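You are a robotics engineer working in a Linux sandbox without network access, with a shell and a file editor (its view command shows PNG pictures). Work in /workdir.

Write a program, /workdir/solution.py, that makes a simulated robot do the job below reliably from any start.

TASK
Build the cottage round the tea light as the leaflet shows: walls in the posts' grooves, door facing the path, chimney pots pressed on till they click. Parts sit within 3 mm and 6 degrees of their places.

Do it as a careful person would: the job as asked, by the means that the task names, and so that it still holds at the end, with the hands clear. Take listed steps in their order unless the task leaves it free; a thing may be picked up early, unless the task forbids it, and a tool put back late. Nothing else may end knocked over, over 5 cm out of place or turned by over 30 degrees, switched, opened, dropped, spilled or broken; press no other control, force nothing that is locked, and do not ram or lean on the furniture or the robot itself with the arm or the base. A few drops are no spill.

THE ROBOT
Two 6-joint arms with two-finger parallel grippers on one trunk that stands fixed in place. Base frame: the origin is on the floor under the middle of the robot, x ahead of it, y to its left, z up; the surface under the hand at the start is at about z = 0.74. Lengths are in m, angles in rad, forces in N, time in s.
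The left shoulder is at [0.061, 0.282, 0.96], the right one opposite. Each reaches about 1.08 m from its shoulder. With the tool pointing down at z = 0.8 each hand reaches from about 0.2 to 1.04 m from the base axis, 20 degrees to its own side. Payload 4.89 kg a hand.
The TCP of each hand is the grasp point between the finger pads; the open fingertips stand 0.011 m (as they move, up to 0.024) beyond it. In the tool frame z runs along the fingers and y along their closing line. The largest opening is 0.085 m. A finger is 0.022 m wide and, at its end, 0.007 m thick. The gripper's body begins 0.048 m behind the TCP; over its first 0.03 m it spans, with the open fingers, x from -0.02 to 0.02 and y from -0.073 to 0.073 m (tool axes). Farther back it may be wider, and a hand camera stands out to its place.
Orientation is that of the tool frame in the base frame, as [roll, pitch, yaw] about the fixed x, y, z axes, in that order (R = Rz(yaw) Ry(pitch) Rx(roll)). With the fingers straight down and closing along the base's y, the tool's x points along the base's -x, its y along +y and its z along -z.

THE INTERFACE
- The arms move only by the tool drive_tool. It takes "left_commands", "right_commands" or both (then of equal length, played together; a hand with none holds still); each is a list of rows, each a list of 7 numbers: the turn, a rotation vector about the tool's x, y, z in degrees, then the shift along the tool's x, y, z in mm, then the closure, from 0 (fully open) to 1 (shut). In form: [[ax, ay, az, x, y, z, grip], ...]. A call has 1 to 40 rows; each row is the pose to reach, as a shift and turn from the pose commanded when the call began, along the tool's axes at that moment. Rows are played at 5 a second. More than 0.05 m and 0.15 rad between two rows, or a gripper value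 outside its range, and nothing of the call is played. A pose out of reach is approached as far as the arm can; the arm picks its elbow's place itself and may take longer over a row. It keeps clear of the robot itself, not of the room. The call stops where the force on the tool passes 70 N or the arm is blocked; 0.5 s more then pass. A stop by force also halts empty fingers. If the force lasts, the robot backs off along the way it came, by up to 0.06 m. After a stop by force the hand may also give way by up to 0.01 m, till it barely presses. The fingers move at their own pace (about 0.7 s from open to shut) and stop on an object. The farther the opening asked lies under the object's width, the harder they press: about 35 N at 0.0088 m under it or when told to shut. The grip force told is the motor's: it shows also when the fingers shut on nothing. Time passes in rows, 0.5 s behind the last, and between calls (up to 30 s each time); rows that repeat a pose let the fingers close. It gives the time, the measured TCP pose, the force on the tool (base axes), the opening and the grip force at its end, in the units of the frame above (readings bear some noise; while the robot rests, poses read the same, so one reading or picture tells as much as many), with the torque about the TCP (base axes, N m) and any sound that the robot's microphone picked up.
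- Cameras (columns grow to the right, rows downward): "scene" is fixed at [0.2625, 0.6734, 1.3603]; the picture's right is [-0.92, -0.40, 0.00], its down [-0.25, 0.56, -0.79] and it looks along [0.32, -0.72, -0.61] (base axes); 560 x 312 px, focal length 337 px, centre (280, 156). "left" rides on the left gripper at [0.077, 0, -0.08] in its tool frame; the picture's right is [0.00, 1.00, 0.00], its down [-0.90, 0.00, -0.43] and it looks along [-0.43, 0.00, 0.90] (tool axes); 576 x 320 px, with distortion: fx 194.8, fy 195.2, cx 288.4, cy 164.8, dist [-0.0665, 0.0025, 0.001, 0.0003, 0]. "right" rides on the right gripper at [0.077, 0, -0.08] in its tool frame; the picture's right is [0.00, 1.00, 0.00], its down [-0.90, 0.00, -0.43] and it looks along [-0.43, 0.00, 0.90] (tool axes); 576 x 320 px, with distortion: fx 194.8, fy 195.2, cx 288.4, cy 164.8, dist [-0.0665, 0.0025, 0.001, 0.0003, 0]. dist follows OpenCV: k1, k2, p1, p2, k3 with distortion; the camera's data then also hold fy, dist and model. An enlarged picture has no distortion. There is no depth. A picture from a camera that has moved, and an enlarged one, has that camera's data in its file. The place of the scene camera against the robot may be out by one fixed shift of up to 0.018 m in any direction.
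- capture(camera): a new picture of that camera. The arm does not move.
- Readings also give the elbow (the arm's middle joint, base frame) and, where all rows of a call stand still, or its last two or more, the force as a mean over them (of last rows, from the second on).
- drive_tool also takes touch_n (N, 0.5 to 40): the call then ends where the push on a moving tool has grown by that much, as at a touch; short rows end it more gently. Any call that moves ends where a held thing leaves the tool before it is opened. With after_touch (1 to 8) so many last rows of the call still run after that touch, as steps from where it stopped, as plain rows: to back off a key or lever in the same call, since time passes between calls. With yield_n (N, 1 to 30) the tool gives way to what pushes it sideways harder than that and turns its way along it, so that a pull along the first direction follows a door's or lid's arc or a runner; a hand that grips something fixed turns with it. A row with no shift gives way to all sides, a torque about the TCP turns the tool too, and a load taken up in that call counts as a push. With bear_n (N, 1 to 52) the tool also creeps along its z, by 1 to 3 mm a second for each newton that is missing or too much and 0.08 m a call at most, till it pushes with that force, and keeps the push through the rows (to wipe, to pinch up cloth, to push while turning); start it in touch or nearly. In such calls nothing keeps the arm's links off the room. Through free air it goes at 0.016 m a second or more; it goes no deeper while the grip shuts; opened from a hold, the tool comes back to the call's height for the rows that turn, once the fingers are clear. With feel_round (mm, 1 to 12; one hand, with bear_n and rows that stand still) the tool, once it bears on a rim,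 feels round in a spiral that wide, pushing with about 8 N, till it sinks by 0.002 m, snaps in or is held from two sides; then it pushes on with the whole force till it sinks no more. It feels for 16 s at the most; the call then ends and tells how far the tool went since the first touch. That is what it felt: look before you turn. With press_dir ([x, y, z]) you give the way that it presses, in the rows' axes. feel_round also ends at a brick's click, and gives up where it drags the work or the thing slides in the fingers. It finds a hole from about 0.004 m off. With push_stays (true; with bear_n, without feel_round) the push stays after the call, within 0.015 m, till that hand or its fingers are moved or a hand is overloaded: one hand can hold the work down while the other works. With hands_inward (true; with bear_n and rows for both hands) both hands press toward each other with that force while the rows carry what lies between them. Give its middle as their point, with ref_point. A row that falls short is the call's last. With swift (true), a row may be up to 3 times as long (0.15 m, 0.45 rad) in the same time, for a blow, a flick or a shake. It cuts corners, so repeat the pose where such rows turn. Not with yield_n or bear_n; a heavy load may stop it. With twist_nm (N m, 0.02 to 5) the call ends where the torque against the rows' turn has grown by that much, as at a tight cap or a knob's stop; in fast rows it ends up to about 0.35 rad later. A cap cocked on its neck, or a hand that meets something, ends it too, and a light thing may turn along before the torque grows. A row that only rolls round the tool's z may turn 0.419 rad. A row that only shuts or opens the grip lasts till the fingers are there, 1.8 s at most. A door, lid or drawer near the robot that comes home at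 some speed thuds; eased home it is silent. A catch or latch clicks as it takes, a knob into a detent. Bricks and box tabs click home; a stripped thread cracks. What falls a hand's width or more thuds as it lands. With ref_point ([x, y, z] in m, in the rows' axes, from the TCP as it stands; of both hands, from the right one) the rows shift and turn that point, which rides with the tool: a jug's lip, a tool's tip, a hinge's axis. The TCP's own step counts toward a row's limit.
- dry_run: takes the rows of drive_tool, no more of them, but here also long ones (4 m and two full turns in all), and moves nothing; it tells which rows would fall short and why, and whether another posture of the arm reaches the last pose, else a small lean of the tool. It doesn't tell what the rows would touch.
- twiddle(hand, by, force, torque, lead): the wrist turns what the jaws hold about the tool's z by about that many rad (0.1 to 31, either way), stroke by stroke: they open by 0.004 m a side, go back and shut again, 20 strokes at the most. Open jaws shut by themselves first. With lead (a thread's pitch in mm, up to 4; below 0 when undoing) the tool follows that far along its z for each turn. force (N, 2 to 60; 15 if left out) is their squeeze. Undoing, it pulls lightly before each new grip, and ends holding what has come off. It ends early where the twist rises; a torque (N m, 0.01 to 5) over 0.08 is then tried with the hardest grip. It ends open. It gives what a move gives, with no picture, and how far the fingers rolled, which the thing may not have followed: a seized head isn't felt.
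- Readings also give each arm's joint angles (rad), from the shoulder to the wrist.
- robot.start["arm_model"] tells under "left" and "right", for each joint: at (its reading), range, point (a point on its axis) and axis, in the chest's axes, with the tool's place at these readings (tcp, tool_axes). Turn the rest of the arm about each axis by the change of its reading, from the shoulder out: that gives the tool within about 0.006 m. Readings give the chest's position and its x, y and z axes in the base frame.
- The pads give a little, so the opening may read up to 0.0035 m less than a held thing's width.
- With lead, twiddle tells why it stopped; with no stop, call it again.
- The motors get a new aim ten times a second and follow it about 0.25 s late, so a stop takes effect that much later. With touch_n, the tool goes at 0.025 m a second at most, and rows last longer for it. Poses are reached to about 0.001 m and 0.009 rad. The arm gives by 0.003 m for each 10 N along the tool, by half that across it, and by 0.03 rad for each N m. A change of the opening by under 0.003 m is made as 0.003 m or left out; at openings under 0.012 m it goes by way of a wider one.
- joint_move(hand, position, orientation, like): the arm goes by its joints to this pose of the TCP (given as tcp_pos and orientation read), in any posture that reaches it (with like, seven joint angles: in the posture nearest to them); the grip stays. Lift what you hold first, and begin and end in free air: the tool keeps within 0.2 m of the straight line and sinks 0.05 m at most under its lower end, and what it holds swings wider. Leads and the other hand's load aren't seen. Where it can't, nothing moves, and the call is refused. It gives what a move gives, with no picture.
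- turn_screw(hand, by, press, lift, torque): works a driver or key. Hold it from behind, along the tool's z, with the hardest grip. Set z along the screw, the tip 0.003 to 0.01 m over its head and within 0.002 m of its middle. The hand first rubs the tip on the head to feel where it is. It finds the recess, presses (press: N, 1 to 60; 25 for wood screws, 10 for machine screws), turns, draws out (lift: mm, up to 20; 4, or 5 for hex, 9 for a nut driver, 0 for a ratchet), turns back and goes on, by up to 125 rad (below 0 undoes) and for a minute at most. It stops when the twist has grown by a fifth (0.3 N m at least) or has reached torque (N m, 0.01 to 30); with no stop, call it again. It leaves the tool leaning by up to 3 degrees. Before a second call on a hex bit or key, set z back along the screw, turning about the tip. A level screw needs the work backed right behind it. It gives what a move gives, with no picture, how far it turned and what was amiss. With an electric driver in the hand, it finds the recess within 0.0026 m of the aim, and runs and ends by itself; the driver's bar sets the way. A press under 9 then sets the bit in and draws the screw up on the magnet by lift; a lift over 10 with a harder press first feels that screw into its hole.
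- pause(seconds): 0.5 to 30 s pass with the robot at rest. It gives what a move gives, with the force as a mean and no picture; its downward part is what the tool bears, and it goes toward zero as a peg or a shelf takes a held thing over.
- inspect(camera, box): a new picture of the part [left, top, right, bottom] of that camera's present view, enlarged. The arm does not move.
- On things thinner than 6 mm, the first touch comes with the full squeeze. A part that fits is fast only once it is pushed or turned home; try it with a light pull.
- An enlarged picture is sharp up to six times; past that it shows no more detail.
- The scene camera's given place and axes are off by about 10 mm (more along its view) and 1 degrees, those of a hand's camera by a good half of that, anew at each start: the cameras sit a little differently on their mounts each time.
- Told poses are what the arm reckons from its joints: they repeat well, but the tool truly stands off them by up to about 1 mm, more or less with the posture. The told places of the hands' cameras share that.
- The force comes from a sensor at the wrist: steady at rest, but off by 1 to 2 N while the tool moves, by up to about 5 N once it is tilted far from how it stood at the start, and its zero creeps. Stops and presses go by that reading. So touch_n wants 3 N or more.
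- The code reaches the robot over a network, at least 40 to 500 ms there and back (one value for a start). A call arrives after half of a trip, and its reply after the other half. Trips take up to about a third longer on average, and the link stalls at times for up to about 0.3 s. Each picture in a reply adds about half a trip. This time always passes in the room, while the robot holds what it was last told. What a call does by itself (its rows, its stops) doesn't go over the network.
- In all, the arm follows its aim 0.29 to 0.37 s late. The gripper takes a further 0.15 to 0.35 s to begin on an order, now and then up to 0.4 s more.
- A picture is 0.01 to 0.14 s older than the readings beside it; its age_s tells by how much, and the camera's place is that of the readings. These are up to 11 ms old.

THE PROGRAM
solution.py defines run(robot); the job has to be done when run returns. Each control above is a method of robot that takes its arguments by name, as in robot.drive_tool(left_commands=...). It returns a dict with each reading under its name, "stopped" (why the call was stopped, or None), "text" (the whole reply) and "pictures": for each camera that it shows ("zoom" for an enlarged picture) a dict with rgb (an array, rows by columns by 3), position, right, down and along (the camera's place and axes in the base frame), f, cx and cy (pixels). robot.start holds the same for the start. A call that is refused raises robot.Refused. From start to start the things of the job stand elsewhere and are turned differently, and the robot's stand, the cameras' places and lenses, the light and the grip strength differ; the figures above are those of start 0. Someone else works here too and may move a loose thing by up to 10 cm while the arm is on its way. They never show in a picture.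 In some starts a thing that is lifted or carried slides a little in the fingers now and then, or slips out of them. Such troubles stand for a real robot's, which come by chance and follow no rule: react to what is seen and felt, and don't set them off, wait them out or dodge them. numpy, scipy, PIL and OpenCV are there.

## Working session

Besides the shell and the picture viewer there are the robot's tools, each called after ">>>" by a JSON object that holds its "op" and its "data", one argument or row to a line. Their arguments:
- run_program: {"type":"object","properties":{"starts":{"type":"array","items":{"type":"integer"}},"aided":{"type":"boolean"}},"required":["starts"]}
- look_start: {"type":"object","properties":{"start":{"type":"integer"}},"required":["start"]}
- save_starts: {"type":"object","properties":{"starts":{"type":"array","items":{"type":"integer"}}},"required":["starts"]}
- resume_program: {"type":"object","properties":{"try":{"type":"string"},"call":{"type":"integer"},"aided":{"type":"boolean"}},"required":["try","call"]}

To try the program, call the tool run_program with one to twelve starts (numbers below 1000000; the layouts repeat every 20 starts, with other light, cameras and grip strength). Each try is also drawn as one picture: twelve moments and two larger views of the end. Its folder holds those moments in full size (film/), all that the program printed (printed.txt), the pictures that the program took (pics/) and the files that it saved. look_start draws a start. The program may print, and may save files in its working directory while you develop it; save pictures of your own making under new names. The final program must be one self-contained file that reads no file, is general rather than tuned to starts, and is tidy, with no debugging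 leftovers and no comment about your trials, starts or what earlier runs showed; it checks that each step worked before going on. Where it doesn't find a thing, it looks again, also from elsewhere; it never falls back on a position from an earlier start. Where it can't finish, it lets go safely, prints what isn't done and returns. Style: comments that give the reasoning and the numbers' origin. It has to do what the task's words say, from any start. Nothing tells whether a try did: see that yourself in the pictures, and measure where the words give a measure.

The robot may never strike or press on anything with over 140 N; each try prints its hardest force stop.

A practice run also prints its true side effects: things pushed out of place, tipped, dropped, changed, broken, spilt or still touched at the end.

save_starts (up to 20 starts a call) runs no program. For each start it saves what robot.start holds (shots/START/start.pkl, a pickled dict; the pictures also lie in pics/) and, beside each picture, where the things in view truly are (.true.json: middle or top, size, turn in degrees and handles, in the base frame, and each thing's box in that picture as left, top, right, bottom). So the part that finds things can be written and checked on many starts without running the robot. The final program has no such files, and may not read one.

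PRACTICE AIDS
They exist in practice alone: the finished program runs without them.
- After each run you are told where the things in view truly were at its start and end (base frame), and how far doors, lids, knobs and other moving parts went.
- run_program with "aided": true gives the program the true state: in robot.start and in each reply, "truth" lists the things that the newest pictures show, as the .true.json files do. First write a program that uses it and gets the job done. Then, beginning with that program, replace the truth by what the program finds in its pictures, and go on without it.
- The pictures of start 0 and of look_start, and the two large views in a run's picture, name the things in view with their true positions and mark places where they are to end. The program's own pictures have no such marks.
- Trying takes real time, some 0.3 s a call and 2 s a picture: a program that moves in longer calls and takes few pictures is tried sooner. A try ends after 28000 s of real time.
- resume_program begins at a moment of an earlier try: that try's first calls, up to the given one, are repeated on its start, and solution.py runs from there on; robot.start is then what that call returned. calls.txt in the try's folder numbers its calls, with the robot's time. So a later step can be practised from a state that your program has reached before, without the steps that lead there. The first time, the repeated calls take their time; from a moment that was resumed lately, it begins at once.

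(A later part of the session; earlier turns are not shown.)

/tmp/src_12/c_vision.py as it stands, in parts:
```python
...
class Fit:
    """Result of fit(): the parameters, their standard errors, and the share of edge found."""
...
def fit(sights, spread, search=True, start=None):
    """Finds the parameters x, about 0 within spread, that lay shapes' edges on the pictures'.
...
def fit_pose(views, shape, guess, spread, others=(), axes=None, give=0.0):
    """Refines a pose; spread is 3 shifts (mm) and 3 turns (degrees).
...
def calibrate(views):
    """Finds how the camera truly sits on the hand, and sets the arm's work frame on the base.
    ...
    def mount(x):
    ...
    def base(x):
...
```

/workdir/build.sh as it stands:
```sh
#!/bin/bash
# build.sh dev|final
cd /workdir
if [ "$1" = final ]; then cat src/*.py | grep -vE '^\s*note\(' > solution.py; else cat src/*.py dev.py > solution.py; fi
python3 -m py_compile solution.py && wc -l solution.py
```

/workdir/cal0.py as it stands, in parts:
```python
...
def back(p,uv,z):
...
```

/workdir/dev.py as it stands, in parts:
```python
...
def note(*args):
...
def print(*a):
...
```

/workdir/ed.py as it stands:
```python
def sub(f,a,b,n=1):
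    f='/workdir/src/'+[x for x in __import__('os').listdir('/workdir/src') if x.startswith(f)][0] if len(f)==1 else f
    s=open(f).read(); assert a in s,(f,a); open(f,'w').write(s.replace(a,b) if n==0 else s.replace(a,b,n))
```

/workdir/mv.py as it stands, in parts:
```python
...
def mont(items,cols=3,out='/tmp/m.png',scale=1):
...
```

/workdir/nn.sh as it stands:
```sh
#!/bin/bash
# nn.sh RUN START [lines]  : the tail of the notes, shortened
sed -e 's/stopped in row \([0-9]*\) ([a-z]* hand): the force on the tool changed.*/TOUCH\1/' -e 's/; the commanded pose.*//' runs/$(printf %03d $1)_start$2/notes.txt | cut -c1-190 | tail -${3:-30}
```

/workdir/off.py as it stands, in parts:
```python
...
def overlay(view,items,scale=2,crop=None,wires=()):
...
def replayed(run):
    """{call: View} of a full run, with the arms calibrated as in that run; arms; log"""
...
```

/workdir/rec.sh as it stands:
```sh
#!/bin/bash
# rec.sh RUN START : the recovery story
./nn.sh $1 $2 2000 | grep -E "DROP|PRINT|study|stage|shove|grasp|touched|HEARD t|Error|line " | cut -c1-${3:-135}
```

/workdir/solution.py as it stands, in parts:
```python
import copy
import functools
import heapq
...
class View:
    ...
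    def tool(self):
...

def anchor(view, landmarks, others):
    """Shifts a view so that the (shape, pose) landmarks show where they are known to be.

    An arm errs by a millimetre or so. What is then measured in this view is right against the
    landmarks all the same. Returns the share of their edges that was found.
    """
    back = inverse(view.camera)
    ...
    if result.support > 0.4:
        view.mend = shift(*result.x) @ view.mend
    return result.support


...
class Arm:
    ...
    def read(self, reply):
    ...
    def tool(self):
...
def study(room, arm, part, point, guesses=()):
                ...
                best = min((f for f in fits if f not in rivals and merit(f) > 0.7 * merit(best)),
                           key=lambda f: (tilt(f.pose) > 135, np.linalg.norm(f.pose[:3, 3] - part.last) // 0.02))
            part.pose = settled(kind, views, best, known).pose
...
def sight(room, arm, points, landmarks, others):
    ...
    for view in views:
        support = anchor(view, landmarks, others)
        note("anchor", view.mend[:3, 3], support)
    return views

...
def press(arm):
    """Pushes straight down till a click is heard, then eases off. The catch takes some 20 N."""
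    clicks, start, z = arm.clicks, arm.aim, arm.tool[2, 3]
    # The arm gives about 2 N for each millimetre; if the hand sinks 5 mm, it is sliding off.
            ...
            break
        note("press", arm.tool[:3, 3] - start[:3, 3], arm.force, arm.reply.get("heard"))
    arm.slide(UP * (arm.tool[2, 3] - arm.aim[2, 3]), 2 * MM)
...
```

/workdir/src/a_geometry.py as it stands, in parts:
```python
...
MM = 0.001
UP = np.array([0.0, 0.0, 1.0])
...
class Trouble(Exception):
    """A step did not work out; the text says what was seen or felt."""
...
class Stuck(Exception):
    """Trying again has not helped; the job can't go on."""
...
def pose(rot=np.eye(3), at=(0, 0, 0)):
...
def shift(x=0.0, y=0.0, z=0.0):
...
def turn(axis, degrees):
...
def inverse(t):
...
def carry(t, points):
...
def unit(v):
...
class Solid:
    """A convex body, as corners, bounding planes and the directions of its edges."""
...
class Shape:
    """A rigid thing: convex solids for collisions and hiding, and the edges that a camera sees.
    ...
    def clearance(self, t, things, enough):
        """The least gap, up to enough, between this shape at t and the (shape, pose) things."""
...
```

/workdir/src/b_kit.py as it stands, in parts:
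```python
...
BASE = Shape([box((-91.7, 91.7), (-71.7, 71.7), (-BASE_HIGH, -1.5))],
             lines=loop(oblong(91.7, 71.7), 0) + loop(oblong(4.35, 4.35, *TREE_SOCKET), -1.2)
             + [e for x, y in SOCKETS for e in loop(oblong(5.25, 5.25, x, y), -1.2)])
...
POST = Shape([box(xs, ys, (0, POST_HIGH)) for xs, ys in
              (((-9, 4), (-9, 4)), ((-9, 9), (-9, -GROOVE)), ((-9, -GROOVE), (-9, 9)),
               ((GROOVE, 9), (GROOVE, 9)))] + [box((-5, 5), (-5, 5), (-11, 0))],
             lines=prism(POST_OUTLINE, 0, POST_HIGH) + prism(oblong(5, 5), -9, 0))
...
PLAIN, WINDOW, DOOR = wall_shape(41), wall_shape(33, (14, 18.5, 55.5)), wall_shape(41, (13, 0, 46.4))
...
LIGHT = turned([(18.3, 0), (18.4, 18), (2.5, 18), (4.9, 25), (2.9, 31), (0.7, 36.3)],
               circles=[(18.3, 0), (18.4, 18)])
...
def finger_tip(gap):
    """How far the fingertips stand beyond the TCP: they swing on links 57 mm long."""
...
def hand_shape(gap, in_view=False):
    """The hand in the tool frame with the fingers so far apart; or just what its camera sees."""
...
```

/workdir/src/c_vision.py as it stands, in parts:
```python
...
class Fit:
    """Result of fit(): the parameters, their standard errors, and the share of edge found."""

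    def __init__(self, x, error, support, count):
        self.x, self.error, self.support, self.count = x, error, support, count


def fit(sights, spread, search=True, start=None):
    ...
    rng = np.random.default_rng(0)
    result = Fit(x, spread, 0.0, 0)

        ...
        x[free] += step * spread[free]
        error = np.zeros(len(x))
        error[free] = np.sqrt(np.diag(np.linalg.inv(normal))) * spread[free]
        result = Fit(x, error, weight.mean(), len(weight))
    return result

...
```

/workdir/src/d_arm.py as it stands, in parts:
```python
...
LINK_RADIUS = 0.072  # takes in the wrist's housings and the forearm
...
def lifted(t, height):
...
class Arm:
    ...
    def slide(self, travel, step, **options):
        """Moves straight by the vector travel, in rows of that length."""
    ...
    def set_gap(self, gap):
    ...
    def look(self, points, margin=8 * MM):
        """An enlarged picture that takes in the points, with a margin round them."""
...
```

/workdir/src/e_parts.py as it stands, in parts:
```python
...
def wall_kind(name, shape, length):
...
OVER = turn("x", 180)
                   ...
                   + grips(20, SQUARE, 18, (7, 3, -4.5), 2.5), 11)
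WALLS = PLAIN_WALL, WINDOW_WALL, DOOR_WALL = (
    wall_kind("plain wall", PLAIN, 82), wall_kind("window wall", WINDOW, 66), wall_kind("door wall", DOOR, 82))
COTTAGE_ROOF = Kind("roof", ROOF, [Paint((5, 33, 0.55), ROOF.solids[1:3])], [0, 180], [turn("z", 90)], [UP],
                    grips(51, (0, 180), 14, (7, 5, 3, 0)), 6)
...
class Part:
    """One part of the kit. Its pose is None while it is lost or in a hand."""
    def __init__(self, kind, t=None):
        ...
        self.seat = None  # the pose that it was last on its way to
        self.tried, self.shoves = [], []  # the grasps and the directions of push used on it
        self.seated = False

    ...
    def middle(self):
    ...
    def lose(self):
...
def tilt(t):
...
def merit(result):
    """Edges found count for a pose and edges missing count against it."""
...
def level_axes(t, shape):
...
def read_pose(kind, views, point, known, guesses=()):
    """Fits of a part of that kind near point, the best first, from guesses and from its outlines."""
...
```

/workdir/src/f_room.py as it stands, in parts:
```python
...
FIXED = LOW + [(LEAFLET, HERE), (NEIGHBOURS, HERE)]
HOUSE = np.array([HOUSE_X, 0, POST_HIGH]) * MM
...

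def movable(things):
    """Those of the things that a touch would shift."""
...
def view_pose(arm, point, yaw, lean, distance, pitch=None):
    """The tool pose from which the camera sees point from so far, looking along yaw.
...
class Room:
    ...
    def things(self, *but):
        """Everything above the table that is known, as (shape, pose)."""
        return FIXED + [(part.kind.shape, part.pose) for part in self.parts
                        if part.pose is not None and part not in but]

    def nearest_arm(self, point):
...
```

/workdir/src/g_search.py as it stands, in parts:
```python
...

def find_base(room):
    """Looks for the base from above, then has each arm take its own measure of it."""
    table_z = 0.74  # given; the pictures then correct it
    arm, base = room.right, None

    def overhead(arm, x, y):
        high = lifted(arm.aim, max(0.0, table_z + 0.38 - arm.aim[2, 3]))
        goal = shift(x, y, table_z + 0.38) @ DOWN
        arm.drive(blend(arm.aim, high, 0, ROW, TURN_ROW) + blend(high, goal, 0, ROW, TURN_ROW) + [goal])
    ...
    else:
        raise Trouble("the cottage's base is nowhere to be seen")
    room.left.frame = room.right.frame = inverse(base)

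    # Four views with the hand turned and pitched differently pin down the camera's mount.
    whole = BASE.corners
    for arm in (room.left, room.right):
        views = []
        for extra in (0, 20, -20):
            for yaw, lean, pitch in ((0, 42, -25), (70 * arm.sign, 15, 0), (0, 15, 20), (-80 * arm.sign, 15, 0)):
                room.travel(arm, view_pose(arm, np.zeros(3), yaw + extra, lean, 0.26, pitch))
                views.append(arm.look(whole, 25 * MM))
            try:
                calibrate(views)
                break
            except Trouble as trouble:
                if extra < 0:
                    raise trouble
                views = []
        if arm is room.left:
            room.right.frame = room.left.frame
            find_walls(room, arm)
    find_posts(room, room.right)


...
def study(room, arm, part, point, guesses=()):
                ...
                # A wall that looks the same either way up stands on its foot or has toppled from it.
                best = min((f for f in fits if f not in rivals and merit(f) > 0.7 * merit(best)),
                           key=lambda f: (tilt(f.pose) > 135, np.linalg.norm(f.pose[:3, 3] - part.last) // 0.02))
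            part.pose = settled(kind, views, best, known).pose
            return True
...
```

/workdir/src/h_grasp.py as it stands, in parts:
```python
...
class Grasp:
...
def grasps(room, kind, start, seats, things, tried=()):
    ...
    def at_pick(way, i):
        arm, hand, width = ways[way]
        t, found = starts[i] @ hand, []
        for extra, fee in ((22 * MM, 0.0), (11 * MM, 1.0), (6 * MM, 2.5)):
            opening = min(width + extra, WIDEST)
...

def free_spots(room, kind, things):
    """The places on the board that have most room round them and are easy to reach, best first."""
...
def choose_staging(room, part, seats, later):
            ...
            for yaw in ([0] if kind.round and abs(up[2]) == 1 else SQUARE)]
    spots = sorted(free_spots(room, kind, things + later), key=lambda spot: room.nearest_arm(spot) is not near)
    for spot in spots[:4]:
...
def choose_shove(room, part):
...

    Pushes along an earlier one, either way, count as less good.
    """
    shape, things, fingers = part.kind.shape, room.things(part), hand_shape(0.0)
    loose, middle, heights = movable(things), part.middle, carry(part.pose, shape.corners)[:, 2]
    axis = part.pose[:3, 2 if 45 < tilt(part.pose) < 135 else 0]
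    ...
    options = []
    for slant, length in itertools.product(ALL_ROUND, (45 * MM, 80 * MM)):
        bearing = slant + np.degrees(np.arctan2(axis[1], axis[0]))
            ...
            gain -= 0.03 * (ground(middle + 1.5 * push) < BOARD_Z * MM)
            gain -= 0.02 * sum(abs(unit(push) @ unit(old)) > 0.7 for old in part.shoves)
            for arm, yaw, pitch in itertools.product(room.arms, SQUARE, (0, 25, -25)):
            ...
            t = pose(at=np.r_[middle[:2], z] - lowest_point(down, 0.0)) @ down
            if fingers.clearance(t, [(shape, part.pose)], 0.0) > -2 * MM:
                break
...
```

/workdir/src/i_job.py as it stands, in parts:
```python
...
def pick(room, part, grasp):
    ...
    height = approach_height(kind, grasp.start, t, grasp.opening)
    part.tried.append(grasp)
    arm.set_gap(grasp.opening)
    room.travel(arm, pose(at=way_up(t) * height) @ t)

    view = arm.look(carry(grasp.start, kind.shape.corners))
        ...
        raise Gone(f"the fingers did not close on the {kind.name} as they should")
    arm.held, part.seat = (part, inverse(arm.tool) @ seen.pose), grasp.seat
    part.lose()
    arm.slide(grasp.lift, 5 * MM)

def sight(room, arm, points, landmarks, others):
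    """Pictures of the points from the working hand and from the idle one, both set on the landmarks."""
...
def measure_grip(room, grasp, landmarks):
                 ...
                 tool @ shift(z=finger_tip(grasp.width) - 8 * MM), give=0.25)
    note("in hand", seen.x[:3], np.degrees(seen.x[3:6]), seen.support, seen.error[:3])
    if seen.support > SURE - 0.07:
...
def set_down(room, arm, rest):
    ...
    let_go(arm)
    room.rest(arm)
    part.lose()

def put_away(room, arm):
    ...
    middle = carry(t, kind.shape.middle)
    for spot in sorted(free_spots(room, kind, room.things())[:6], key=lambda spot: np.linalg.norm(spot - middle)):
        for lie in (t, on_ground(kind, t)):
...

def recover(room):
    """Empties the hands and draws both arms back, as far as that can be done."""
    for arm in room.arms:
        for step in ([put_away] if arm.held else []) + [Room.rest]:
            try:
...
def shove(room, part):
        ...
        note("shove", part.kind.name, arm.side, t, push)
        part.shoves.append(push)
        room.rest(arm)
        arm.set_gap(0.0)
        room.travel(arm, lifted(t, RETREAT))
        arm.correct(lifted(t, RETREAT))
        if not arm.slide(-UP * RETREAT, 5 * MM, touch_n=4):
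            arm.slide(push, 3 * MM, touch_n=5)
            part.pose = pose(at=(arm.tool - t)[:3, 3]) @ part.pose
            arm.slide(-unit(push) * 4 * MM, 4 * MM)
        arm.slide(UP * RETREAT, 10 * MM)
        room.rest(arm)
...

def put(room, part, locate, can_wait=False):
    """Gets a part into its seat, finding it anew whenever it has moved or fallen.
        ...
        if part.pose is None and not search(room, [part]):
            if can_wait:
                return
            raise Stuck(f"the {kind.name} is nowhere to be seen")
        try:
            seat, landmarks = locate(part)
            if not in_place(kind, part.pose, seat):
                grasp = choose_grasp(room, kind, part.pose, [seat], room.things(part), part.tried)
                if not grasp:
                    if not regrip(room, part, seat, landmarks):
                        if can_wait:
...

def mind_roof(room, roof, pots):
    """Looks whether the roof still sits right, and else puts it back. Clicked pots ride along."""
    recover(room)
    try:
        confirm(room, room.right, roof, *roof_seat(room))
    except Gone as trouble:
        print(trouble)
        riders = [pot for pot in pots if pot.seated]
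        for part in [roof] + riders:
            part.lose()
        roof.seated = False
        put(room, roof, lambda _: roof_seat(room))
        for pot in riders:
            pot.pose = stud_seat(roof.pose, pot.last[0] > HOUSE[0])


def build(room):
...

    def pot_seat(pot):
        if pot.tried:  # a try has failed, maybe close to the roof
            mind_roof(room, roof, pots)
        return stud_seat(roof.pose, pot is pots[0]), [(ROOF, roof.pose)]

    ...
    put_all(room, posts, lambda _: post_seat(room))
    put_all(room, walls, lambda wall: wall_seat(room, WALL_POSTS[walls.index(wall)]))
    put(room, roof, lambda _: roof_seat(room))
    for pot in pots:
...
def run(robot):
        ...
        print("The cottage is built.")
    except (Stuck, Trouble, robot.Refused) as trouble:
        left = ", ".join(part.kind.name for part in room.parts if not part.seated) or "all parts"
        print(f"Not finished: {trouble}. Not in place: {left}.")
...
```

```bash
cd /workdir && rm -rf src_bak21 && cp -r src src_bak21 && python3 - <<'E'
from ed import *
# shoves
sub('h',"""    Pushes along an earlier one, either way, count as less good.
""","""    Pushes that were blocked before, or that undo an earlier one, count as less good.
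""")
sub('h',"(45 * MM, 80 * MM)):","(45 * MM, 80 * MM, 120 * MM)):")
sub('h',"gain -= 0.02 * sum(abs(unit(push) @ unit(old)) > 0.7 for old in part.shoves)","gain -= 0.03 * sum(unit(push) @ unit(old) > 0.5 for old in part.barred)")
sub('e',"""        self.tried, self.shoves = [], []  # the grasps and the directions of push used on it
""","""        self.tried = []  # the grasps used on it
        self.missed = 0  # how many of them in a row did not get hold of it
        self.barred = []  # the directions in which pushing it is of no use
""")
sub('i',"""        part.shoves.append(push)
        room.rest(arm)
""","""        room.rest(arm)
""")
sub('i',"""        if not arm.slide(-UP * RETREAT, 5 * MM, touch_n=4):
            arm.slide(push, 3 * MM, touch_n=5)
            part.pose = pose(at=(arm.tool - t)[:3, 3]) @ part.pose
            arm.slide(-unit(push) * 4 * MM, 4 * MM)
""","""        blocked = arm.slide(-UP * RETREAT, 5 * MM, touch_n=4)
        if not blocked:
            blocked = arm.slide(push, 3 * MM, touch_n=5)
            part.pose = pose(at=(arm.tool - t)[:3, 3]) @ part.pose
            arm.slide(-unit(push) * 4 * MM, 4 * MM)
        part.barred.append(push if blocked else -push)
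        part.missed = 0
""")
sub('i',"""    part.tried.append(grasp)
    arm.set_gap(grasp.opening)
""","""    part.tried.append(grasp)
    part.missed += 1
    arm.set_gap(grasp.opening)
""")
sub('i',"""    arm.held, part.seat = (part, inverse(arm.tool) @ seen.pose), grasp.seat
""","""    arm.held, part.seat, part.missed = (part, inverse(arm.tool) @ seen.pose), grasp.seat, 0
""")
sub('i',"""            if not in_place(kind, part.pose, seat):
                grasp = choose_grasp""","""            if not in_place(kind, part.pose, seat):
                if part.missed > 2 and shove(room, part):
                    continue
                grasp = choose_grasp""")
sub('i',"""                        if can_wait:
                            return
                        make_room""","""                        # More walls would only shut in what has fallen between the posts.
                        if can_wait and np.linalg.norm(part.middle[:2] - HOUSE[:2]) > 0.065:
                            return
                        make_room""")
sub('i',"""            recover(room)
            if isinstance(trouble, Gone):
""","""            recover(room)
            mind_base(room)
            if isinstance(trouble, Gone):
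""")
sub('i',"""def put(room, part, locate, can_wait=False):""",'''def mind_base(room):
    """The board is loose. If it has been nudged, the work frame is moved along with it."""
    views = [arm.look(BASE.corners, 20 * MM) for arm in room.arms]
    seen = refit(views, BASE, HERE, [(d, d, 0.5, 0, 0, 0.3 * d) for d in (2, 6)], movable(room.things()),
                 HERE, give=0.5)
    note("base", seen.x[:3], np.degrees(seen.x[5]), seen.support)
    # The arms' own errors stay under 2 mm.
    if seen.support > SURE and np.abs(carry(seen.pose, BASE.corners) - BASE.corners).max() > 2.5 * MM:
        for arm in room.arms:
            arm.frame = inverse(seen.pose) @ arm.frame


def put(room, part, locate, can_wait=False):''')
sub('i','''def mind_roof(room, roof, pots):
    """Looks whether the roof still sits right, and else puts it back. Clicked pots ride along."""
    recover(room)
    try:
        confirm(room, room.right, roof, *roof_seat(room))
    except Gone as trouble:
        print(trouble)
        riders = [pot for pot in pots if pot.seated]
        for part in [roof] + riders:
            part.lose()
        roof.seated = False
        put(room, roof, lambda _: roof_seat(room))
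        for pot in riders:
            pot.pose = stud_seat(roof.pose, pot.last[0] > HOUSE[0])
''','''def mind(room, part, locate, riders=()):
    """Looks whether a part still sits right, and else puts it back. Its riders go along with it."""
    recover(room)
    try:
        confirm(room, room.left, part, *locate(part))
    except Trouble as trouble:
        print(trouble)
        for lost in (part, *riders):
            lost.lose()
        part.seated = False
        put(room, part, locate)
        for pot in riders:
            pot.pose = stud_seat(part.pose, pot.last[0] > HOUSE[0])
''')
sub('i',"""    def pot_seat(pot):
        if pot.tried:  # a try has failed, maybe close to the roof
            mind_roof(room, roof, pots)
""","""    def mind_roof():
        mind(room, roof, lambda _: roof_seat(room), [pot for pot in pots if pot.seated])

    def groove_seat(wall):
        return wall_seat(room, WALL_POSTS[walls.index(wall)])

    def pot_seat(pot):
        if pot.tried:  # a try has failed, maybe close to the roof
            mind_roof()
""")
sub('i',"""    put_all(room, walls, lambda wall: wall_seat(room, WALL_POSTS[walls.index(wall)]))
""","""    put_all(room, walls, groove_seat)
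    if any(len(wall.tried) > 1 for wall in walls):  # a mishap with one may have upset another
        for wall in walls:
            mind(room, wall, groove_seat)
""")
sub('i',"""    mind_roof(room, roof, pots)
""","""    mind_roof()
""")
sub('i',"""    except (Stuck, Trouble, robot.Refused) as trouble:
""","""    except Exception as trouble:  # whatever it is, the hands have to be emptied and drawn back
""")
E
grep -n "shoves" src/*.py *.py | grep -v solution; ./rec.sh 21 34 150 | head -70
```

```text
[35 76s] study tea light <[-123.7, -384.0, -16.9] yaw 0.1 tilt 30.4> 0.82 93 inf
[39 87s] study chimney pot <[-199.9, -286.9, -25.4] yaw -1.5 tilt 0.3> 0.83 89 inf
[43 98s] study chimney pot <[-68.2, -410.1, -25.5] yaw -2.1 tilt 0.4> 0.83 91 inf
[47 109s] study fir tree <[-20.9, -242.3, -4.5] yaw -158.3 tilt 0.7> 0.92 35 inf
[56 130s] study roof <[-78.1, 328.3, -9.4] yaw 98.0 tilt 0.1> 0.82 93 inf
[56 130s] grasp tea light right 1.41 59.0m 0.0m [12.82, 12.95, -88.76] [-3.67, -13.68, -29.85]
[64 156s] INJECTED DROP tea light 7
[65 162s] PRINT the tea light slipped out of the fingers; trying again
[77 191s] study tea light <[-99.7, -183.5, -14.7] yaw -0.0 tilt 0.3> 0.90 102 inf
[77 191s] grasp tea light right 0.19 59.0m 0.0m [-0.0, 0.0, 60.0] [0.0, 0.0, 45.0]
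[96 228s] grasp post right 0.72 40.0m 0.0m [0.0, 0.0, 90.3] [0.0, 0.0, -0.0]m
[104 246s] PRINT the post slipped out of the fingers; trying again
[112 263s] study post <[80.2, -107.8, -4.8] yaw -105.7 tilt 0.1> 0.86 149 55.55
[112 263s] grasp post right 1.51 40.0m 0.0m [-0.0, -0.0, -15.72] [-0.0, -0.0, -90.0]
[134 306s] grasp post right 0.71 40.0m 0.0m [0.0, 0.0, 90.06] [0.0, 0.0, -0.0]m
[153 343s] grasp post right 0.72 40.0m 0.0m [0.0, 0.0, 90.3] [0.0, 0.0, 0.0]
[174 381s] grasp post right 0.64 40.0m 0.0m [0.0, 0.0, -0.1] [0.0, 0.0, 90.0]
[181 397s] INJECTED DROP post 6
[182 400s] PRINT the post slipped out of the fingers; trying again
[190 416s] study post <[-70.3, -112.7, -5.0] yaw -61.2 tilt 0.1> 0.90 154 57.03
[190 416s] grasp post right 1.12 40.0m 0.0m [-0.0, -0.0, -61.32] [0.0, 0.0, 0.0]
[217 474s] grasp plain wall left 0.41 26.0m 0.0m [0.11, -0.11, -89.96] [-0.0, -0.0, -90.1]
[224 489s] INJECTED DROP plain wall 4
[225 492s] HEARD thud
[225 492s] PRINT the plain wall slipped out of the fingers; trying again
[234 515s] study plain wall <[38.8, -3.6, 52.7] yaw 69.8 tilt 134.0> 0.86 98 inf
[239 557s] grasp window wall left 1.61 26.0m 22.0m [0.34, -0.34, -90.03] [0.0, 0.0, 0.13]
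[262 599s] grasp window wall left 0.78 26.0m 0.0m [0.47, -0.47, -89.93] [0.0, 0.0, -0.09]
[298 673s] study post <[63.8, -46.5, 0.8] yaw 90.5 tilt 4.2> 0.80 80 34.07
[298 673s] grasp post right 5.34 40.0m 0.0m [4.05, 26.41, 1.46] [0.0, 26.5, -0.0]
[311 700s] PRINT the post can't be made out in the hand; trying again
[323 730s] study post <[93.0, -236.9, -5.8] yaw 90.0 tilt 90.2> 0.89 168 21.65
[323 730s] stage post right 1.33 40.0m <[-105.0, -288.0, -6.0] yaw 0.0 tilt 90.0>
[342 790s] study post <[-105.8, -286.4, -6.3] yaw 0.3 tilt 89.7> 0.78 129 10.48
[345 807s] study post <[-105.8, -286.4, -6.0] yaw 0.2 tilt 90.0> 0.79 221 23.07
[345 807s] grasp post right 9.24 40.0m 0.0m [41.24, 41.42, -82.71] [-0.0, -37.0, -0.0]
[359 848s] PRINT the post can't be made out in the hand; trying again
[371 878s] study post <[94.5, -239.6, -6.1] yaw 74.1 tilt 90.2> 0.88 162 1.64
[374 894s] study post <[94.5, -239.6, -5.9] yaw 90.7 tilt 90.3> 0.86 251 30.80
[374 894s] stage post right 1.34 40.0m <[-105.0, -288.0, -6.0] yaw 0.0 tilt 90.0>
[393 960s] study post <[-103.9, -288.0, -6.2] yaw -0.1 tilt 89.6> 0.78 133 5.25
[396 976s] study post <[-103.9, -288.0, -6.0] yaw -0.1 tilt 89.9> 0.79 218 12.96
[396 976s] grasp post right 10.65 40.0m 0.0m [41.43, 41.31, -83.09] [-0.0, -37.0, -0.0]
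[410 1016s] PRINT the post can't be made out in the hand; trying again
[422 1044s] study post <[43.3, -234.9, -4.0] yaw 121.4 tilt 90.0> 0.74 97 5.07
[425 1059s] study post <[19.9, -307.4, -2.1] yaw 162.5 tilt 90.2> 0.77 169 21.97
[425 1059s] grasp post right 10.22 40.0m 0.0m [-28.35, 38.73, 68.44] [-0.0, -45.0, -0.0]
[431 1085s] touched 3.4m [-0.5, -0.3, 1.1]
[432 1087s] PRINT the fingers met something on their way down to the post; trying again
[440 1105s] study post <[43.9, -235.7, -1.7] yaw 163.2 tilt 90.1> 0.76 124 19.44
[440 1105s] grasp post right 13.38 40.0m 0.0m [41.98, 30.69, -101.35] [-0.0, -45.0, -0.0]
[517 1229s] PRINT the post does not go into its place; trying again
[529 1256s] study post <[80.3, -243.0, -4.7] yaw -178.5 tilt 0.1> 0.88 87 64.60
[529 1256s] grasp post right 2.27 40.0m 0.0m [0.0, 0.0, 91.53] [0.0, 0.0, -0.0]m
[549 1301s] PRINT a post was not seen standing in its socket; trying again
[557 1320s] study door wall <[-35.3, 158.5, -14.8] yaw 90.0 tilt 0.1> 0.88 88 30.27
[559 1327s] grasp door wall left 0.35 26.0m 0.0m [-0.0, 0.0, -90.0] [0.0, 0.0, -89.87]
[583 1371s] PRINT the plain wall lies where the hands can't take it; trying again
[591 1419s] study plain wall <[59.2, -208.7, -13.0] yaw 152.9 tilt 89.8> 0.61 15 inf
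[594 1432s] study plain wall <[11.2, -267.3, -12.7] yaw 152.9 tilt 90.2> 0.60 18 59.17
[596 1442s] study plain wall <[11.2, -267.3, -12.9] yaw -27.2 tilt 90.1> 0.64 42 89.79
[598 1452s] study plain wall <[44.9, -201.4, -13.0] yaw 152.9 tilt 89.9> 0.64 49 109.98
[603 1471s] stage plain wall right 3.78 85.0m <[-105.0, -283.0, -13.0] yaw 180.0 tilt 90.0>
[623 1539s] study plain wall <[-104.9, -282.0, -12.9] yaw 179.6 tilt 89.9> 0.56 3 22.61
[626 1552s] study plain wall <[-89.4, -356.1, -13.1] yaw 179.7 tilt 90.2> 0.57 8 70.31
[628 1562s] study plain wall <[-89.5, -356.1, -13.2] yaw 179.6 tilt 90.0> 0.54 -5 91.82
[630 1574s] study plain wall <[-89.4, -356.1, -13.2] yaw -0.4 tilt 90.0> 0.56 5 76.93
[634 1591s] study plain wall <[-89.5, -356.2, -13.3] yaw -0.4 tilt 89.9> 0.63 20 inf
[637 1604s] study plain wall <[-89.1, -282.2, -13.2] yaw -0.3 tilt 90.1> 0.59 19 63.52
[639 1613s] study plain wall <[-89.1, -282.1, -13.2] yaw -0.3 tilt 89.9> 0.57 10 79.85
```

```bash
cd /workdir && ./build.sh dev && grep -n "in hand" runs/021_start34/notes.txt | awk -F'[][]' '{split($2,a," "); if (a[1]>298 && a[1]<415) print}' | cut -c1-170; cat > t17.py <<'E'
from off import *
views,arms,log=replayed('21_34')
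print([i for i in views if 300<i<312 or 350<i<360])
k=[i for i in views if 304<i<312 or 352<i<360][:8]
mont([(str(i),views[i].rgb.astype(np.uint8)) for i in k],4,scale=0.7)
E
python3 t17.py
```

```text
2486 solution.py
176:[308 697s] in hand [1.53, 1.01, 1.2]m [0.49, 7.24, -0.9] 0.46 [0.1, 0.04, 0.14]m
179:[311 700s] in hand [1.72, 0.99, 0.51]m [0.36, 7.21, -0.57] 0.46 [0.1, 0.04, 0.14]m
196:[356 845s] in hand [-0.57, 0.62, 3.18]m [-0.16, 17.14, -0.74] 0.41 [0.27, 0.1, 0.25]m
199:[359 848s] in hand [0.32, 0.78, 3.94]m [0.12, 17.68, 0.22] 0.44 [0.27, 0.06, 0.25]m
218:[407 1014s] in hand [-3.2, -0.88, 8.32]m [1.35, 10.58, -1.24] 0.43 [0.27, 0.04, 0.24]m
221:[410 1016s] in hand [-5.19, -1.15, 7.03]m [0.71, 9.97, -0.45] 0.43 [0.28, 0.04, 0.24]m
[301, 307, 308, 310, 311, 355, 356, 358, 359]
```

View /tmp/m.png

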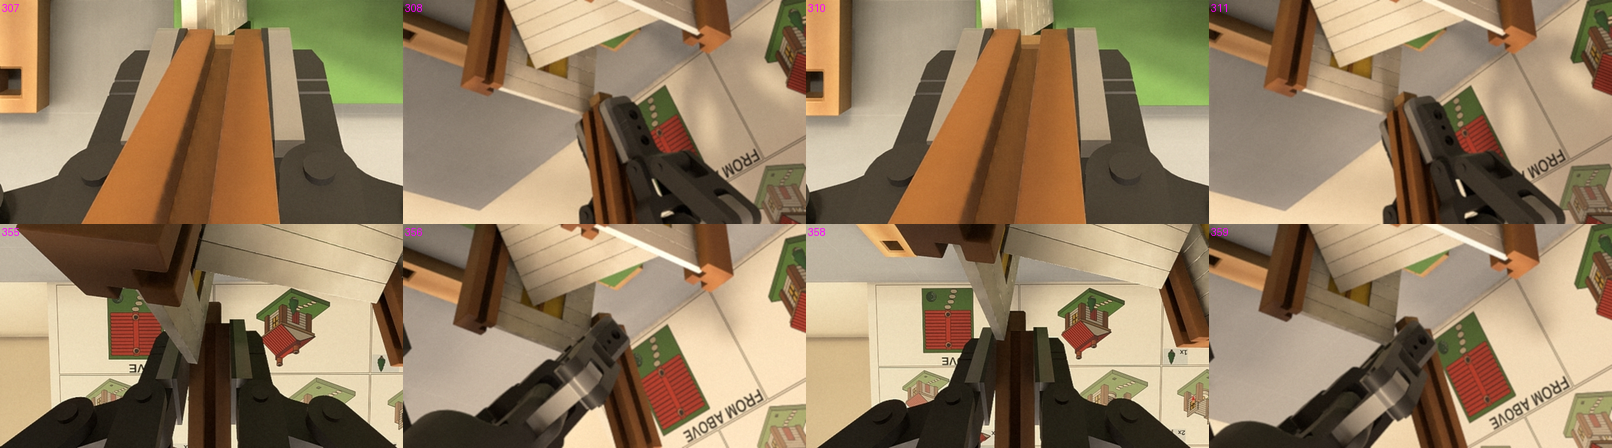

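```bash
cd /workdir && cat > t17.py <<'E'
from syn import *
import off
room=make('21_34')
views,arms,log=off.replayed('21_34')
room.parts=built(0)+[Part(WK[k],slot(k)) for k in range(1,4)]
vs=[views[i] for i in views if 229<i<235]
print([i for i in views if 225<i<235])
fits=off.read_pose(off.PLAIN_WALL,vs[-2:],np.array([.03,0,.03]),[(getattr(off,{POST:'POST',LIGHT:'LIGHT',WINDOW:'WINDOW',DOOR:'DOOR'}[p.kind.shape]),p.pose) for p in room.parts])
for f in fits[:6]: print(np.round(f.pose[:3,3]*1000),round(tilt(f.pose)),np.round(f.pose[:3,2],2),round(f.support,2),round(merit(f)))
t=fits[0].pose
if tilt(t)>90: t=t@shift(z=.074)@OVER
part=Part(PLAIN_WALL,t); room.parts.append(part)
print(plan(room,part,wseat(0)))
why(room,PLAIN_WALL,t,[wseat(0)],room.things(part))
mont([(str(i),off.overlay(v,[(off.PLAIN,t)],1)) for i,v in enumerate(vs)],2)
E
python3 t17.py 2>&1 | tail -20
```

```text
[229, 231, 234]
[-12.  15.   0.] 86 [ 0.94 -0.34  0.07] 0.49 -13
[ 57. -10.   5.] 94 [-0.94  0.34 -0.07] 0.49 -14
[40. 40.  2.] 90 [-0.34 -0.94 -0.  ] 0.45 -25
[ 15. -30.   2.] 90 [ 0.34  0.94 -0.  ] 0.45 -26
[40. 40.  1.] 90 [-0.34 -0.94  0.  ] 0.44 -26
[40. 40.  1.] 90 [-0.34 -0.94 -0.  ] 0.44 -26
none (73s)
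```

View /tmp/m.png

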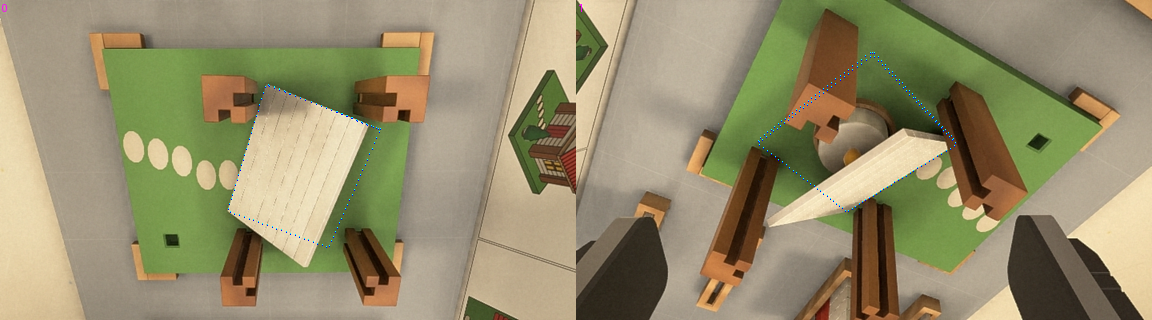

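```bash
cd /workdir && cat > t17.py <<'E'
from syn import *
import off
room=make('21_34')
views,arms,log=off.replayed('21_34')
room.parts=built(0)+[Part(WK[k],slot(k)) for k in range(1,4)]
vs=[views[i] for i in (231,234)]
t=shift(.0388,-.0036,.0527)@turn('z',69.8)@turn('x',-134)
f=off.fit_pose(vs,off.PLAIN,t,[2,2,2,6,6,6]); print(f.support,np.round(f.pose,2)); t=f.pose
t=t@shift(z=.074)@OVER
part=Part(PLAIN_WALL,t); room.parts.append(part)
print(plan(room,part,wseat(0)))
why(room,PLAIN_WALL,t,[wseat(0)],room.things(part))
mont([(str(i),off.overlay(v,[(off.PLAIN,t)],1)) for i,v in enumerate(vs)],2)
E
python3 t17.py 2>&1 | tail -20
```

```text
0.8274587233949254 [[ 0.35  0.65 -0.68  0.04]
 [ 0.94 -0.24  0.25 -0.  ]
 [-0.   -0.72 -0.69  0.05]
 [ 0.    0.    0.    1.  ]]
none (66s)
```

```bash
cd /workdir && python3 - <<'E'
from ed import *
sub('g',"""                           key=lambda f: (tilt(f.pose) > 135, np.linalg.norm(f.pose[:3, 3] - part.last) // 0.02))""",
"""                           key=lambda f: (tilt(f.pose) > 110, np.linalg.norm(f.pose[:2, 3] - part.last[:2]) // 0.02))""")
sub('a',"import copy\n",'''"""Builds the cottage round the tea light, in the leaflet's order.

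Each hand camera is first calibrated on the cottage's base, which also fixes the work frame. The
parts are found by their colour, and measured by laying models of their edges on enlarged pictures.
A part is then gripped, measured again in the hand against the landmarks round its seat, slid in by
feel, and looked at once the fingers are off it. Whatever has moved, slipped or fallen is searched
for anew; if no grasp suits it as it lies, it is first set down elsewhere or pushed into the open.
"""
import copy
''')
sub('i',"""        support = anchor(view, landmarks, others)
        note("anchor", view.mend[:3, 3], support)
""","""        anchor(view, landmarks, others)
        note("anchor", view.mend[:3, 3])
""")
sub('c',"""    landmarks all the same. Returns the share of their edges that was found.
""","""    landmarks all the same.
""")
sub('c',"""        view.mend = shift(*result.x) @ view.mend
    return result.support
""","""        view.mend = shift(*result.x) @ view.mend
""")
sub('i',"clicks, start, z = arm.clicks, arm.aim, arm.tool[2, 3]","clicks, z = arm.clicks, arm.tool[2, 3]")
sub('i','note("press", arm.tool[:3, 3] - start[:3, 3], arm.force,','note("press", arm.tool[2, 3] - z, arm.force,')
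E
cat > lint.py <<'E'
import ast,sys,collections,re
src=open('/workdir/solution.py').read(); tree=ast.parse(src)
loads=collections.Counter(n.id for n in ast.walk(tree) if isinstance(n,ast.Name) and isinstance(n.ctx,ast.Load))
attrs=collections.Counter(n.attr for n in ast.walk(tree) if isinstance(n,ast.Attribute) and isinstance(n.ctx,ast.Load))
for n in tree.body:
    if isinstance(n,(ast.FunctionDef,ast.ClassDef)) and not loads[n.name] and n.name!='run': print('unused def',n.name)
    if isinstance(n,(ast.Import,ast.ImportFrom)):
        for a in n.names:
            if not loads[(a.asname or a.name)]: print('unused import',a.name)
    if isinstance(n,ast.Assign):
        for m in ast.walk(n):
            if isinstance(m,ast.Name) and isinstance(m.ctx,ast.Store) and not loads[m.id]: print('unused global',m.id)
    if isinstance(n,ast.ClassDef):
        for m in n.body:
            if isinstance(m,ast.FunctionDef) and not m.name.startswith('__') and not attrs[m.name]: print('unused method',n.name,m.name)
for n in ast.walk(tree):
    if isinstance(n,ast.Attribute) and isinstance(n.ctx,ast.Store) and not attrs[n.attr]: print('unused attr',n.attr,n.lineno)
    if isinstance(n,ast.FunctionDef):
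        l={m.id for m in ast.walk(n) if isinstance(m,ast.Name) and isinstance(m.ctx,ast.Load)}
        for m in ast.walk(n):
            if isinstance(m,ast.Name) and isinstance(m.ctx,ast.Store) and m.id not in l and m.id!='_': print('unused local',n.name,m.id,m.lineno)
        for a in n.args.args:
            if a.arg not in l and a.arg not in('self','_'): print('unused arg',n.name,a.arg)
import builtins
defined=set(dir(builtins))|{m.id for m in ast.walk(tree) if isinstance(m,ast.Name) and isinstance(m.ctx,ast.Store)}|{m.arg for m in ast.walk(tree) if isinstance(m,ast.arg)}|{m.name for m in ast.walk(tree) if isinstance(m,(ast.FunctionDef,ast.ClassDef,ast.ExceptHandler))}|{(a.asname or a.name) for n in tree.body if isinstance(n,(ast.Import,ast.ImportFrom)) for a in n.names}
print('undefined',set(loads)-defined)
L=src.split('\n')
print('lengths',collections.Counter(min(len(l)//5*5,125) for l in L if len(l)>=105))
for i,l in enumerate(L):
    if len(l)>115: print(i+1,len(l),l.strip()[:60])
    if l!=l.rstrip(): print('trailing',i+1)
print('triple blank',len(re.findall(r'\n\n\n\n',src)))
E
./build.sh final && python3 lint.py; grep -n "^ *note(" src/*.py | wc -l; grep -n "note" solution.py
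```

```text
2375 solution.py
unused global _
unused arg free_spots room
unused arg sight room
unused attr error 502
undefined set()
lengths Counter({105: 32, 110: 14, 115: 5})
1554 117 key=lambda f: (tilt(f.pose) > 110, np.linalg.norm(f.pose[:2,
1907 116 seen = refit([view], kind.shape, grasp.start, [(d, d, 0.2 * 
2258 116 fallen = [(p.kind.shape, p.pose) for p in room.parts if p.ki
2308 117 later = FIXED + cottage + [(p.kind.shape, p.pose) for p in p
triple blank 0
19
```

```bash
cd /workdir && python3 - <<'E'
from ed import *
sub('h',"def free_spots(room, kind, things):","def free_spots(kind, things):")
sub('h',"free_spots(room, kind, things + later)","free_spots(kind, things + later)")
sub('i',"free_spots(room, kind, room.things())","free_spots(kind, room.things())")
sub('i',"def sight(room, arm, points","def sight(arm, points")
sub('i',"sight(room, arm,","sight(arm,",0)
sub('i',", seen.support, seen.error[:3])",", seen.support)")
sub('c','''    """Result of fit(): the parameters, their standard errors, and the share of edge found."""

    def __init__(self, x, error, support, count):
        self.x, self.error, self.support, self.count = x, error, support, count
''','''    """Result of a fit: its parameters, and what share of how many edge points showed."""

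    def __init__(self, x, support, count):
        self.x, self.support, self.count = x, support, count
        self.pose = None  # set by fit_pose()
''')
sub('c',"result = Fit(x, spread, 0.0, 0)","result = Fit(x, 0.0, 0)")
sub('c',"""        error = np.zeros(len(x))
        error[free] = np.sqrt(np.diag(np.linalg.inv(normal))) * spread[free]
        result = Fit(x, error, weight.mean(), len(weight))
""","""        result = Fit(x, weight.mean(), len(weight))
""")
E
./build.sh final; awk 'length>110 {print FILENAME":"FNR": "$0}' src/*.py | grep -v "note("; grep -n "\.error" *.py | grep -v "^solution" | cut -c1-80 | head -5
```

```text
2374 solution.py
src/b_kit.py:74: PATH = Shape([Solid([(x, y + side, z) for x, y in ((-92, 16), (-8, -3)) for side in (-16, 16) for z in (-1, 0)])])
src/e_parts.py:97:     wall_kind("plain wall", PLAIN, 82), wall_kind("window wall", WINDOW, 66), wall_kind("door wall", DOOR, 82))
src/f_room.py:3: # ---------------------------------------------------------------- the room: what is where, and ways through it
src/f_room.py:69:             enough = min(enough, np.linalg.norm(mine[1][:, None] - theirs[1], axis=2).min() - 2.2 * LINK_RADIUS)
src/g_search.py:33:             for yaw, lean, pitch in ((0, 42, -25), (70 * arm.sign, 15, 0), (0, 15, 20), (-80 * arm.sign, 15, 0)):
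src/g_search.py:134:                            key=lambda f: (tilt(f.pose) > 110, np.linalg.norm(f.pose[:2, 3] - part.last[:2]) // 0.02))
src/h_grasp.py:128:             (arm, hand, width), (tight, opening), (tighter, short) = ways[way], at_pick(way, i), at_place(way, j)
src/h_grasp.py:255:             stops = [pose(at=push * k + UP * h) @ t for k in (0, 1, 0.5, 0.25, 0.75) for h in (0, 0.025, 0.05)]
src/h_grasp.py:256:             if all(map(room_at, stops)) and fingers.clearance(lifted(t, 0.02), [(shape, part.pose)], SNUG) >= SNUG:
src/i_job.py:26:     seen = refit([view], kind.shape, grasp.start, [(d, d, 0.2 * d, 0.2 * d, 0.2 * d, spin * d) for d in (1.5, 3.5)],
src/i_job.py:71:     seen = refit(views, shape, tool @ grip, [(d, 1.2, d, 0.7, 1.5 * d, 0.7) for d in (1.5, 4, 8)], room.things(),
src/i_job.py:391:     fallen = [(p.kind.shape, p.pose) for p in room.parts if p.kind in WALLS and not p.seated and p.pose is not None]
src/i_job.py:397:         fits = [refit(views[-1:], POST, seat, [(d, d, 0, 0, 0, 2) for d in (0.6, 1.2)], room.things(post), None)
src/i_job.py:442:             later = FIXED + cottage + [(p.kind.shape, p.pose) for p in parts if p is not part and p.pose is not None]
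```

```bash
cd /workdir && python3 - <<'E'
from ed import *
sub('b',"""PATH = Shape([Solid([(x, y + side, z) for x, y in ((-92, 16), (-8, -3)) for side in (-16, 16) for z in (-1, 0)])])
""","""PATH = Shape([Solid([(x, y + side, z) for x, y in ((-92, 16), (-8, -3))
                     for side in (-16, 16) for z in (-1, 0)])])
""")
sub('e',"""WALLS = PLAIN_WALL, WINDOW_WALL, DOOR_WALL = (
    wall_kind("plain wall", PLAIN, 82), wall_kind("window wall", WINDOW, 66), wall_kind("door wall", DOOR, 82))
""","""PLAIN_WALL = wall_kind("plain wall", PLAIN, 82)
WINDOW_WALL = wall_kind("window wall", WINDOW, 66)
DOOR_WALL = wall_kind("door wall", DOOR, 82)
WALLS = (PLAIN_WALL, WINDOW_WALL, DOOR_WALL)
""")
sub('f',"the room: what is where, and ways through it","the room, and ways through it")
sub('f',"""            enough = min(enough, np.linalg.norm(mine[1][:, None] - theirs[1], axis=2).min() - 2.2 * LINK_RADIUS)
""","""            apart = np.linalg.norm(mine[1][:, None] - theirs[1], axis=2).min()
            enough = min(enough, apart - 2.2 * LINK_RADIUS)
""")
sub('f',"""def movable(things):""",'''def bodies(parts):
    """(shape, pose) of those parts whose place is known."""
    return [(part.kind.shape, part.pose) for part in parts if part.pose is not None]


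def movable(things):''')
sub('f',"""        return FIXED + [(part.kind.shape, part.pose) for part in self.parts
                        if part.pose is not None and part not in but]
""","""        return FIXED + bodies(part for part in self.parts if part not in but)
""")
sub('g',"""    whole = BASE.corners
    for arm in (room.left, room.right):
        views = []
        for extra in (0, 20, -20):
            for yaw, lean, pitch in ((0, 42, -25), (70 * arm.sign, 15, 0), (0, 15, 20), (-80 * arm.sign, 15, 0)):
                room.travel(arm, view_pose(arm, np.zeros(3), yaw + extra, lean, 0.26, pitch))
                views.append(arm.look(whole, 25 * MM))
            try:
                calibrate(views)
                break
            except Trouble as trouble:
                if extra < 0:
                    raise trouble
                views = []
        if arm is room.left:
            room.right.frame = room.left.frame
            find_walls(room, arm)
    find_posts(room, room.right)
""","""
@@
""")
sub('g',"""    room.left.frame = room.right.frame = inverse(base)

    # Four views with the hand turned and pitched differently pin down the camera's mount.

@@
""",'''    room.left.frame = room.right.frame = inverse(base)


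def measure_base(room, arm):
    """Calibrates an arm on the base. Views with the hand turned and pitched pin down the mount."""
    for extra in (0, 20, -20):
        views = []
        try:
            for yaw, lean, pitch in ((0, 42, -25), (70, 15, 0), (0, 15, 20), (-80, 15, 0)):
                room.travel(arm, view_pose(arm, np.zeros(3), yaw * arm.sign + extra, lean, 0.26, pitch))
                views.append(arm.look(BASE.corners, 25 * MM))
            return calibrate(views)
        except Trouble as trouble:
            print(f"{trouble}; looking from elsewhere")
    raise Stuck("the base could not be measured")
''')
sub('g','''    """Looks for the base from above, then has each arm take its own measure of it."""''','''    """Looks for the base from above, and sets the work frame roughly on it."""''')
sub('g','''        raise Trouble("the cottage's base is nowhere to be seen")''','''        raise Stuck("the cottage's base is nowhere to be seen")''')
sub('i',"""    find_base(room)
    light,""","""    find_base(room)
    measure_base(room, room.left)
    room.right.frame = room.left.frame
    find_walls(room, room.left)
    measure_base(room, room.right)
    find_posts(room, room.right)

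    light,""")
sub('g',"""                best = min((f for f in fits if f not in rivals and merit(f) > 0.7 * merit(best)),
                           key=lambda f: (tilt(f.pose) > 110, np.linalg.norm(f.pose[:2, 3] - part.last[:2]) // 0.02))
""","""                equals = [f for f in fits if f not in rivals and merit(f) > 0.7 * merit(best)]
                best = min(equals, key=lambda f: (tilt(f.pose) > 110,
                                                  np.linalg.norm(f.pose[:2, 3] - part.last[:2]) // 0.02))
""")
sub('h',"""            (arm, hand, width), (tight, opening), (tighter, short) = ways[way], at_pick(way, i), at_place(way, j)
""","""            arm, hand, width = ways[way]
            (tight, opening), (tighter, short) = at_pick(way, i), at_place(way, j)
""")
sub('h',"""            stops = [pose(at=push * k + UP * h) @ t for k in (0, 1, 0.5, 0.25, 0.75) for h in (0, 0.025, 0.05)]
            if all(map(room_at, stops)) and fingers.clearance(lifted(t, 0.02), [(shape, part.pose)], SNUG) >= SNUG:
""","""            stops = [pose(at=push * k + UP * h) @ t
                     for k in (0, 1, 0.5, 0.25, 0.75) for h in (0, 0.025, 0.05)]
            if all(map(room_at, stops)) and fingers.clearance(lifted(t, 0.02), itself, SNUG) >= SNUG:
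""")
sub('h',"fingers.clearance(t, [(shape, part.pose)], ","fingers.clearance(t, itself, ",0)
sub('h',"""    shape, things, fingers = part.kind.shape, room.things(part), hand_shape(0.0)
""","""    shape, itself, things, fingers = part.kind.shape, bodies([part]), room.things(part), hand_shape(0.0)
""")
sub('i',"""    seen = refit([view], kind.shape, grasp.start, [(d, d, 0.2 * d, 0.2 * d, 0.2 * d, spin * d) for d in (1.5, 3.5)],
                 room.things(part), level_axes(grasp.start, kind.shape))
""","""    spreads = [(d, d, 0.2 * d, 0.2 * d, 0.2 * d, spin * d) for d in (1.5, 3.5)]
    seen = refit([view], kind.shape, grasp.start, spreads, room.things(part),
                 level_axes(grasp.start, kind.shape))
""")
sub('i',"""    seen = refit(views, shape, tool @ grip, [(d, 1.2, d, 0.7, 1.5 * d, 0.7) for d in (1.5, 4, 8)], room.things(),
                 tool @ shift(z=finger_tip(grasp.width) - 8 * MM), give=0.25)
""","""    spreads = [(d, 1.2, d, 0.7, 1.5 * d, 0.7) for d in (1.5, 4, 8)]
    pads = tool @ shift(z=finger_tip(grasp.width) - 8 * MM)
    seen = refit(views, shape, tool @ grip, spreads, room.things(), pads, give=0.25)
""")
sub('i',"""[(p.kind.shape, p.pose) for p in room.parts if p.kind in WALLS and not p.seated and p.pose is not None]""","""bodies(part for part in room.parts if part.kind in WALLS and not part.seated)""")
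sub('i',"""        fits = [refit(views[-1:], POST, seat, [(d, d, 0, 0, 0, 2) for d in (0.6, 1.2)], room.things(post), None)
""","""        spreads = [(d, d, 0, 0, 0, 2) for d in (0.6, 1.2)]
        fits = [refit(views[-1:], POST, seat, spreads, room.things(post), None)
""")
sub('i',"""[(p.kind.shape, p.pose) for p in parts if p is not part and p.pose is not None]""","""bodies(other for other in parts if other is not part)""")
E
./build.sh final; python3 lint.py; sed -n 1,48p src/g_search.py
```

```text
2388 solution.py
unused global _
undefined set()
lengths Counter({105: 35, 110: 3})
triple blank 0


# ---------------------------------------------------------------- finding the base and the parts

SURE = 0.6  # share of a part's edges that a true fit finds; false ones stay under a half


def find_base(room):
    """Looks for the base from above, and sets the work frame roughly on it."""
    table_z = 0.74  # given; the pictures then correct it
    arm, base = room.right, None

    def overhead(arm, x, y):
        high = lifted(arm.aim, max(0.0, table_z + 0.38 - arm.aim[2, 3]))
        goal = shift(x, y, table_z + 0.38) @ DOWN
        arm.drive(blend(arm.aim, high, 0, ROW, TURN_ROW) + blend(high, goal, 0, ROW, TURN_ROW) + [goal])

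    overhead(room.left, 0.45, 0.45)
    for x, y in ((0.62, -0.12), (0.5, -0.05), (0.72, -0.1), (0.55, -0.35), (0.6, 0.12)):
        overhead(arm, x, y)
        base = spot_base(arm.look([(x, y, table_z)], margin=1.0), table_z)
        if base is not None:
            break
    else:
        raise Stuck("the cottage's base is nowhere to be seen")
    room.left.frame = room.right.frame = inverse(base)


def measure_base(room, arm):
    """Calibrates an arm on the base. Views with the hand turned and pitched pin down the mount."""
    for extra in (0, 20, -20):
        views = []
        try:
            for yaw, lean, pitch in ((0, 42, -25), (70, 15, 0), (0, 15, 20), (-80, 15, 0)):
                room.travel(arm, view_pose(arm, np.zeros(3), yaw * arm.sign + extra, lean, 0.26, pitch))
                views.append(arm.look(BASE.corners, 25 * MM))
            return calibrate(views)
        except Trouble as trouble:
            print(f"{trouble}; looking from elsewhere")
    raise Stuck("the base could not be measured")


def corners_of(shape, poses):
    return np.vstack([carry(t, shape.corners) for t in poses])


def find_posts(room, arm):
    """Reads from the grooves in their tops how the posts in the rack are turned."""
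```

```bash
cd /workdir && cp drops_mid.cfg drops.cfg && ./build.sh dev
```

```text
2506 solution.py
```

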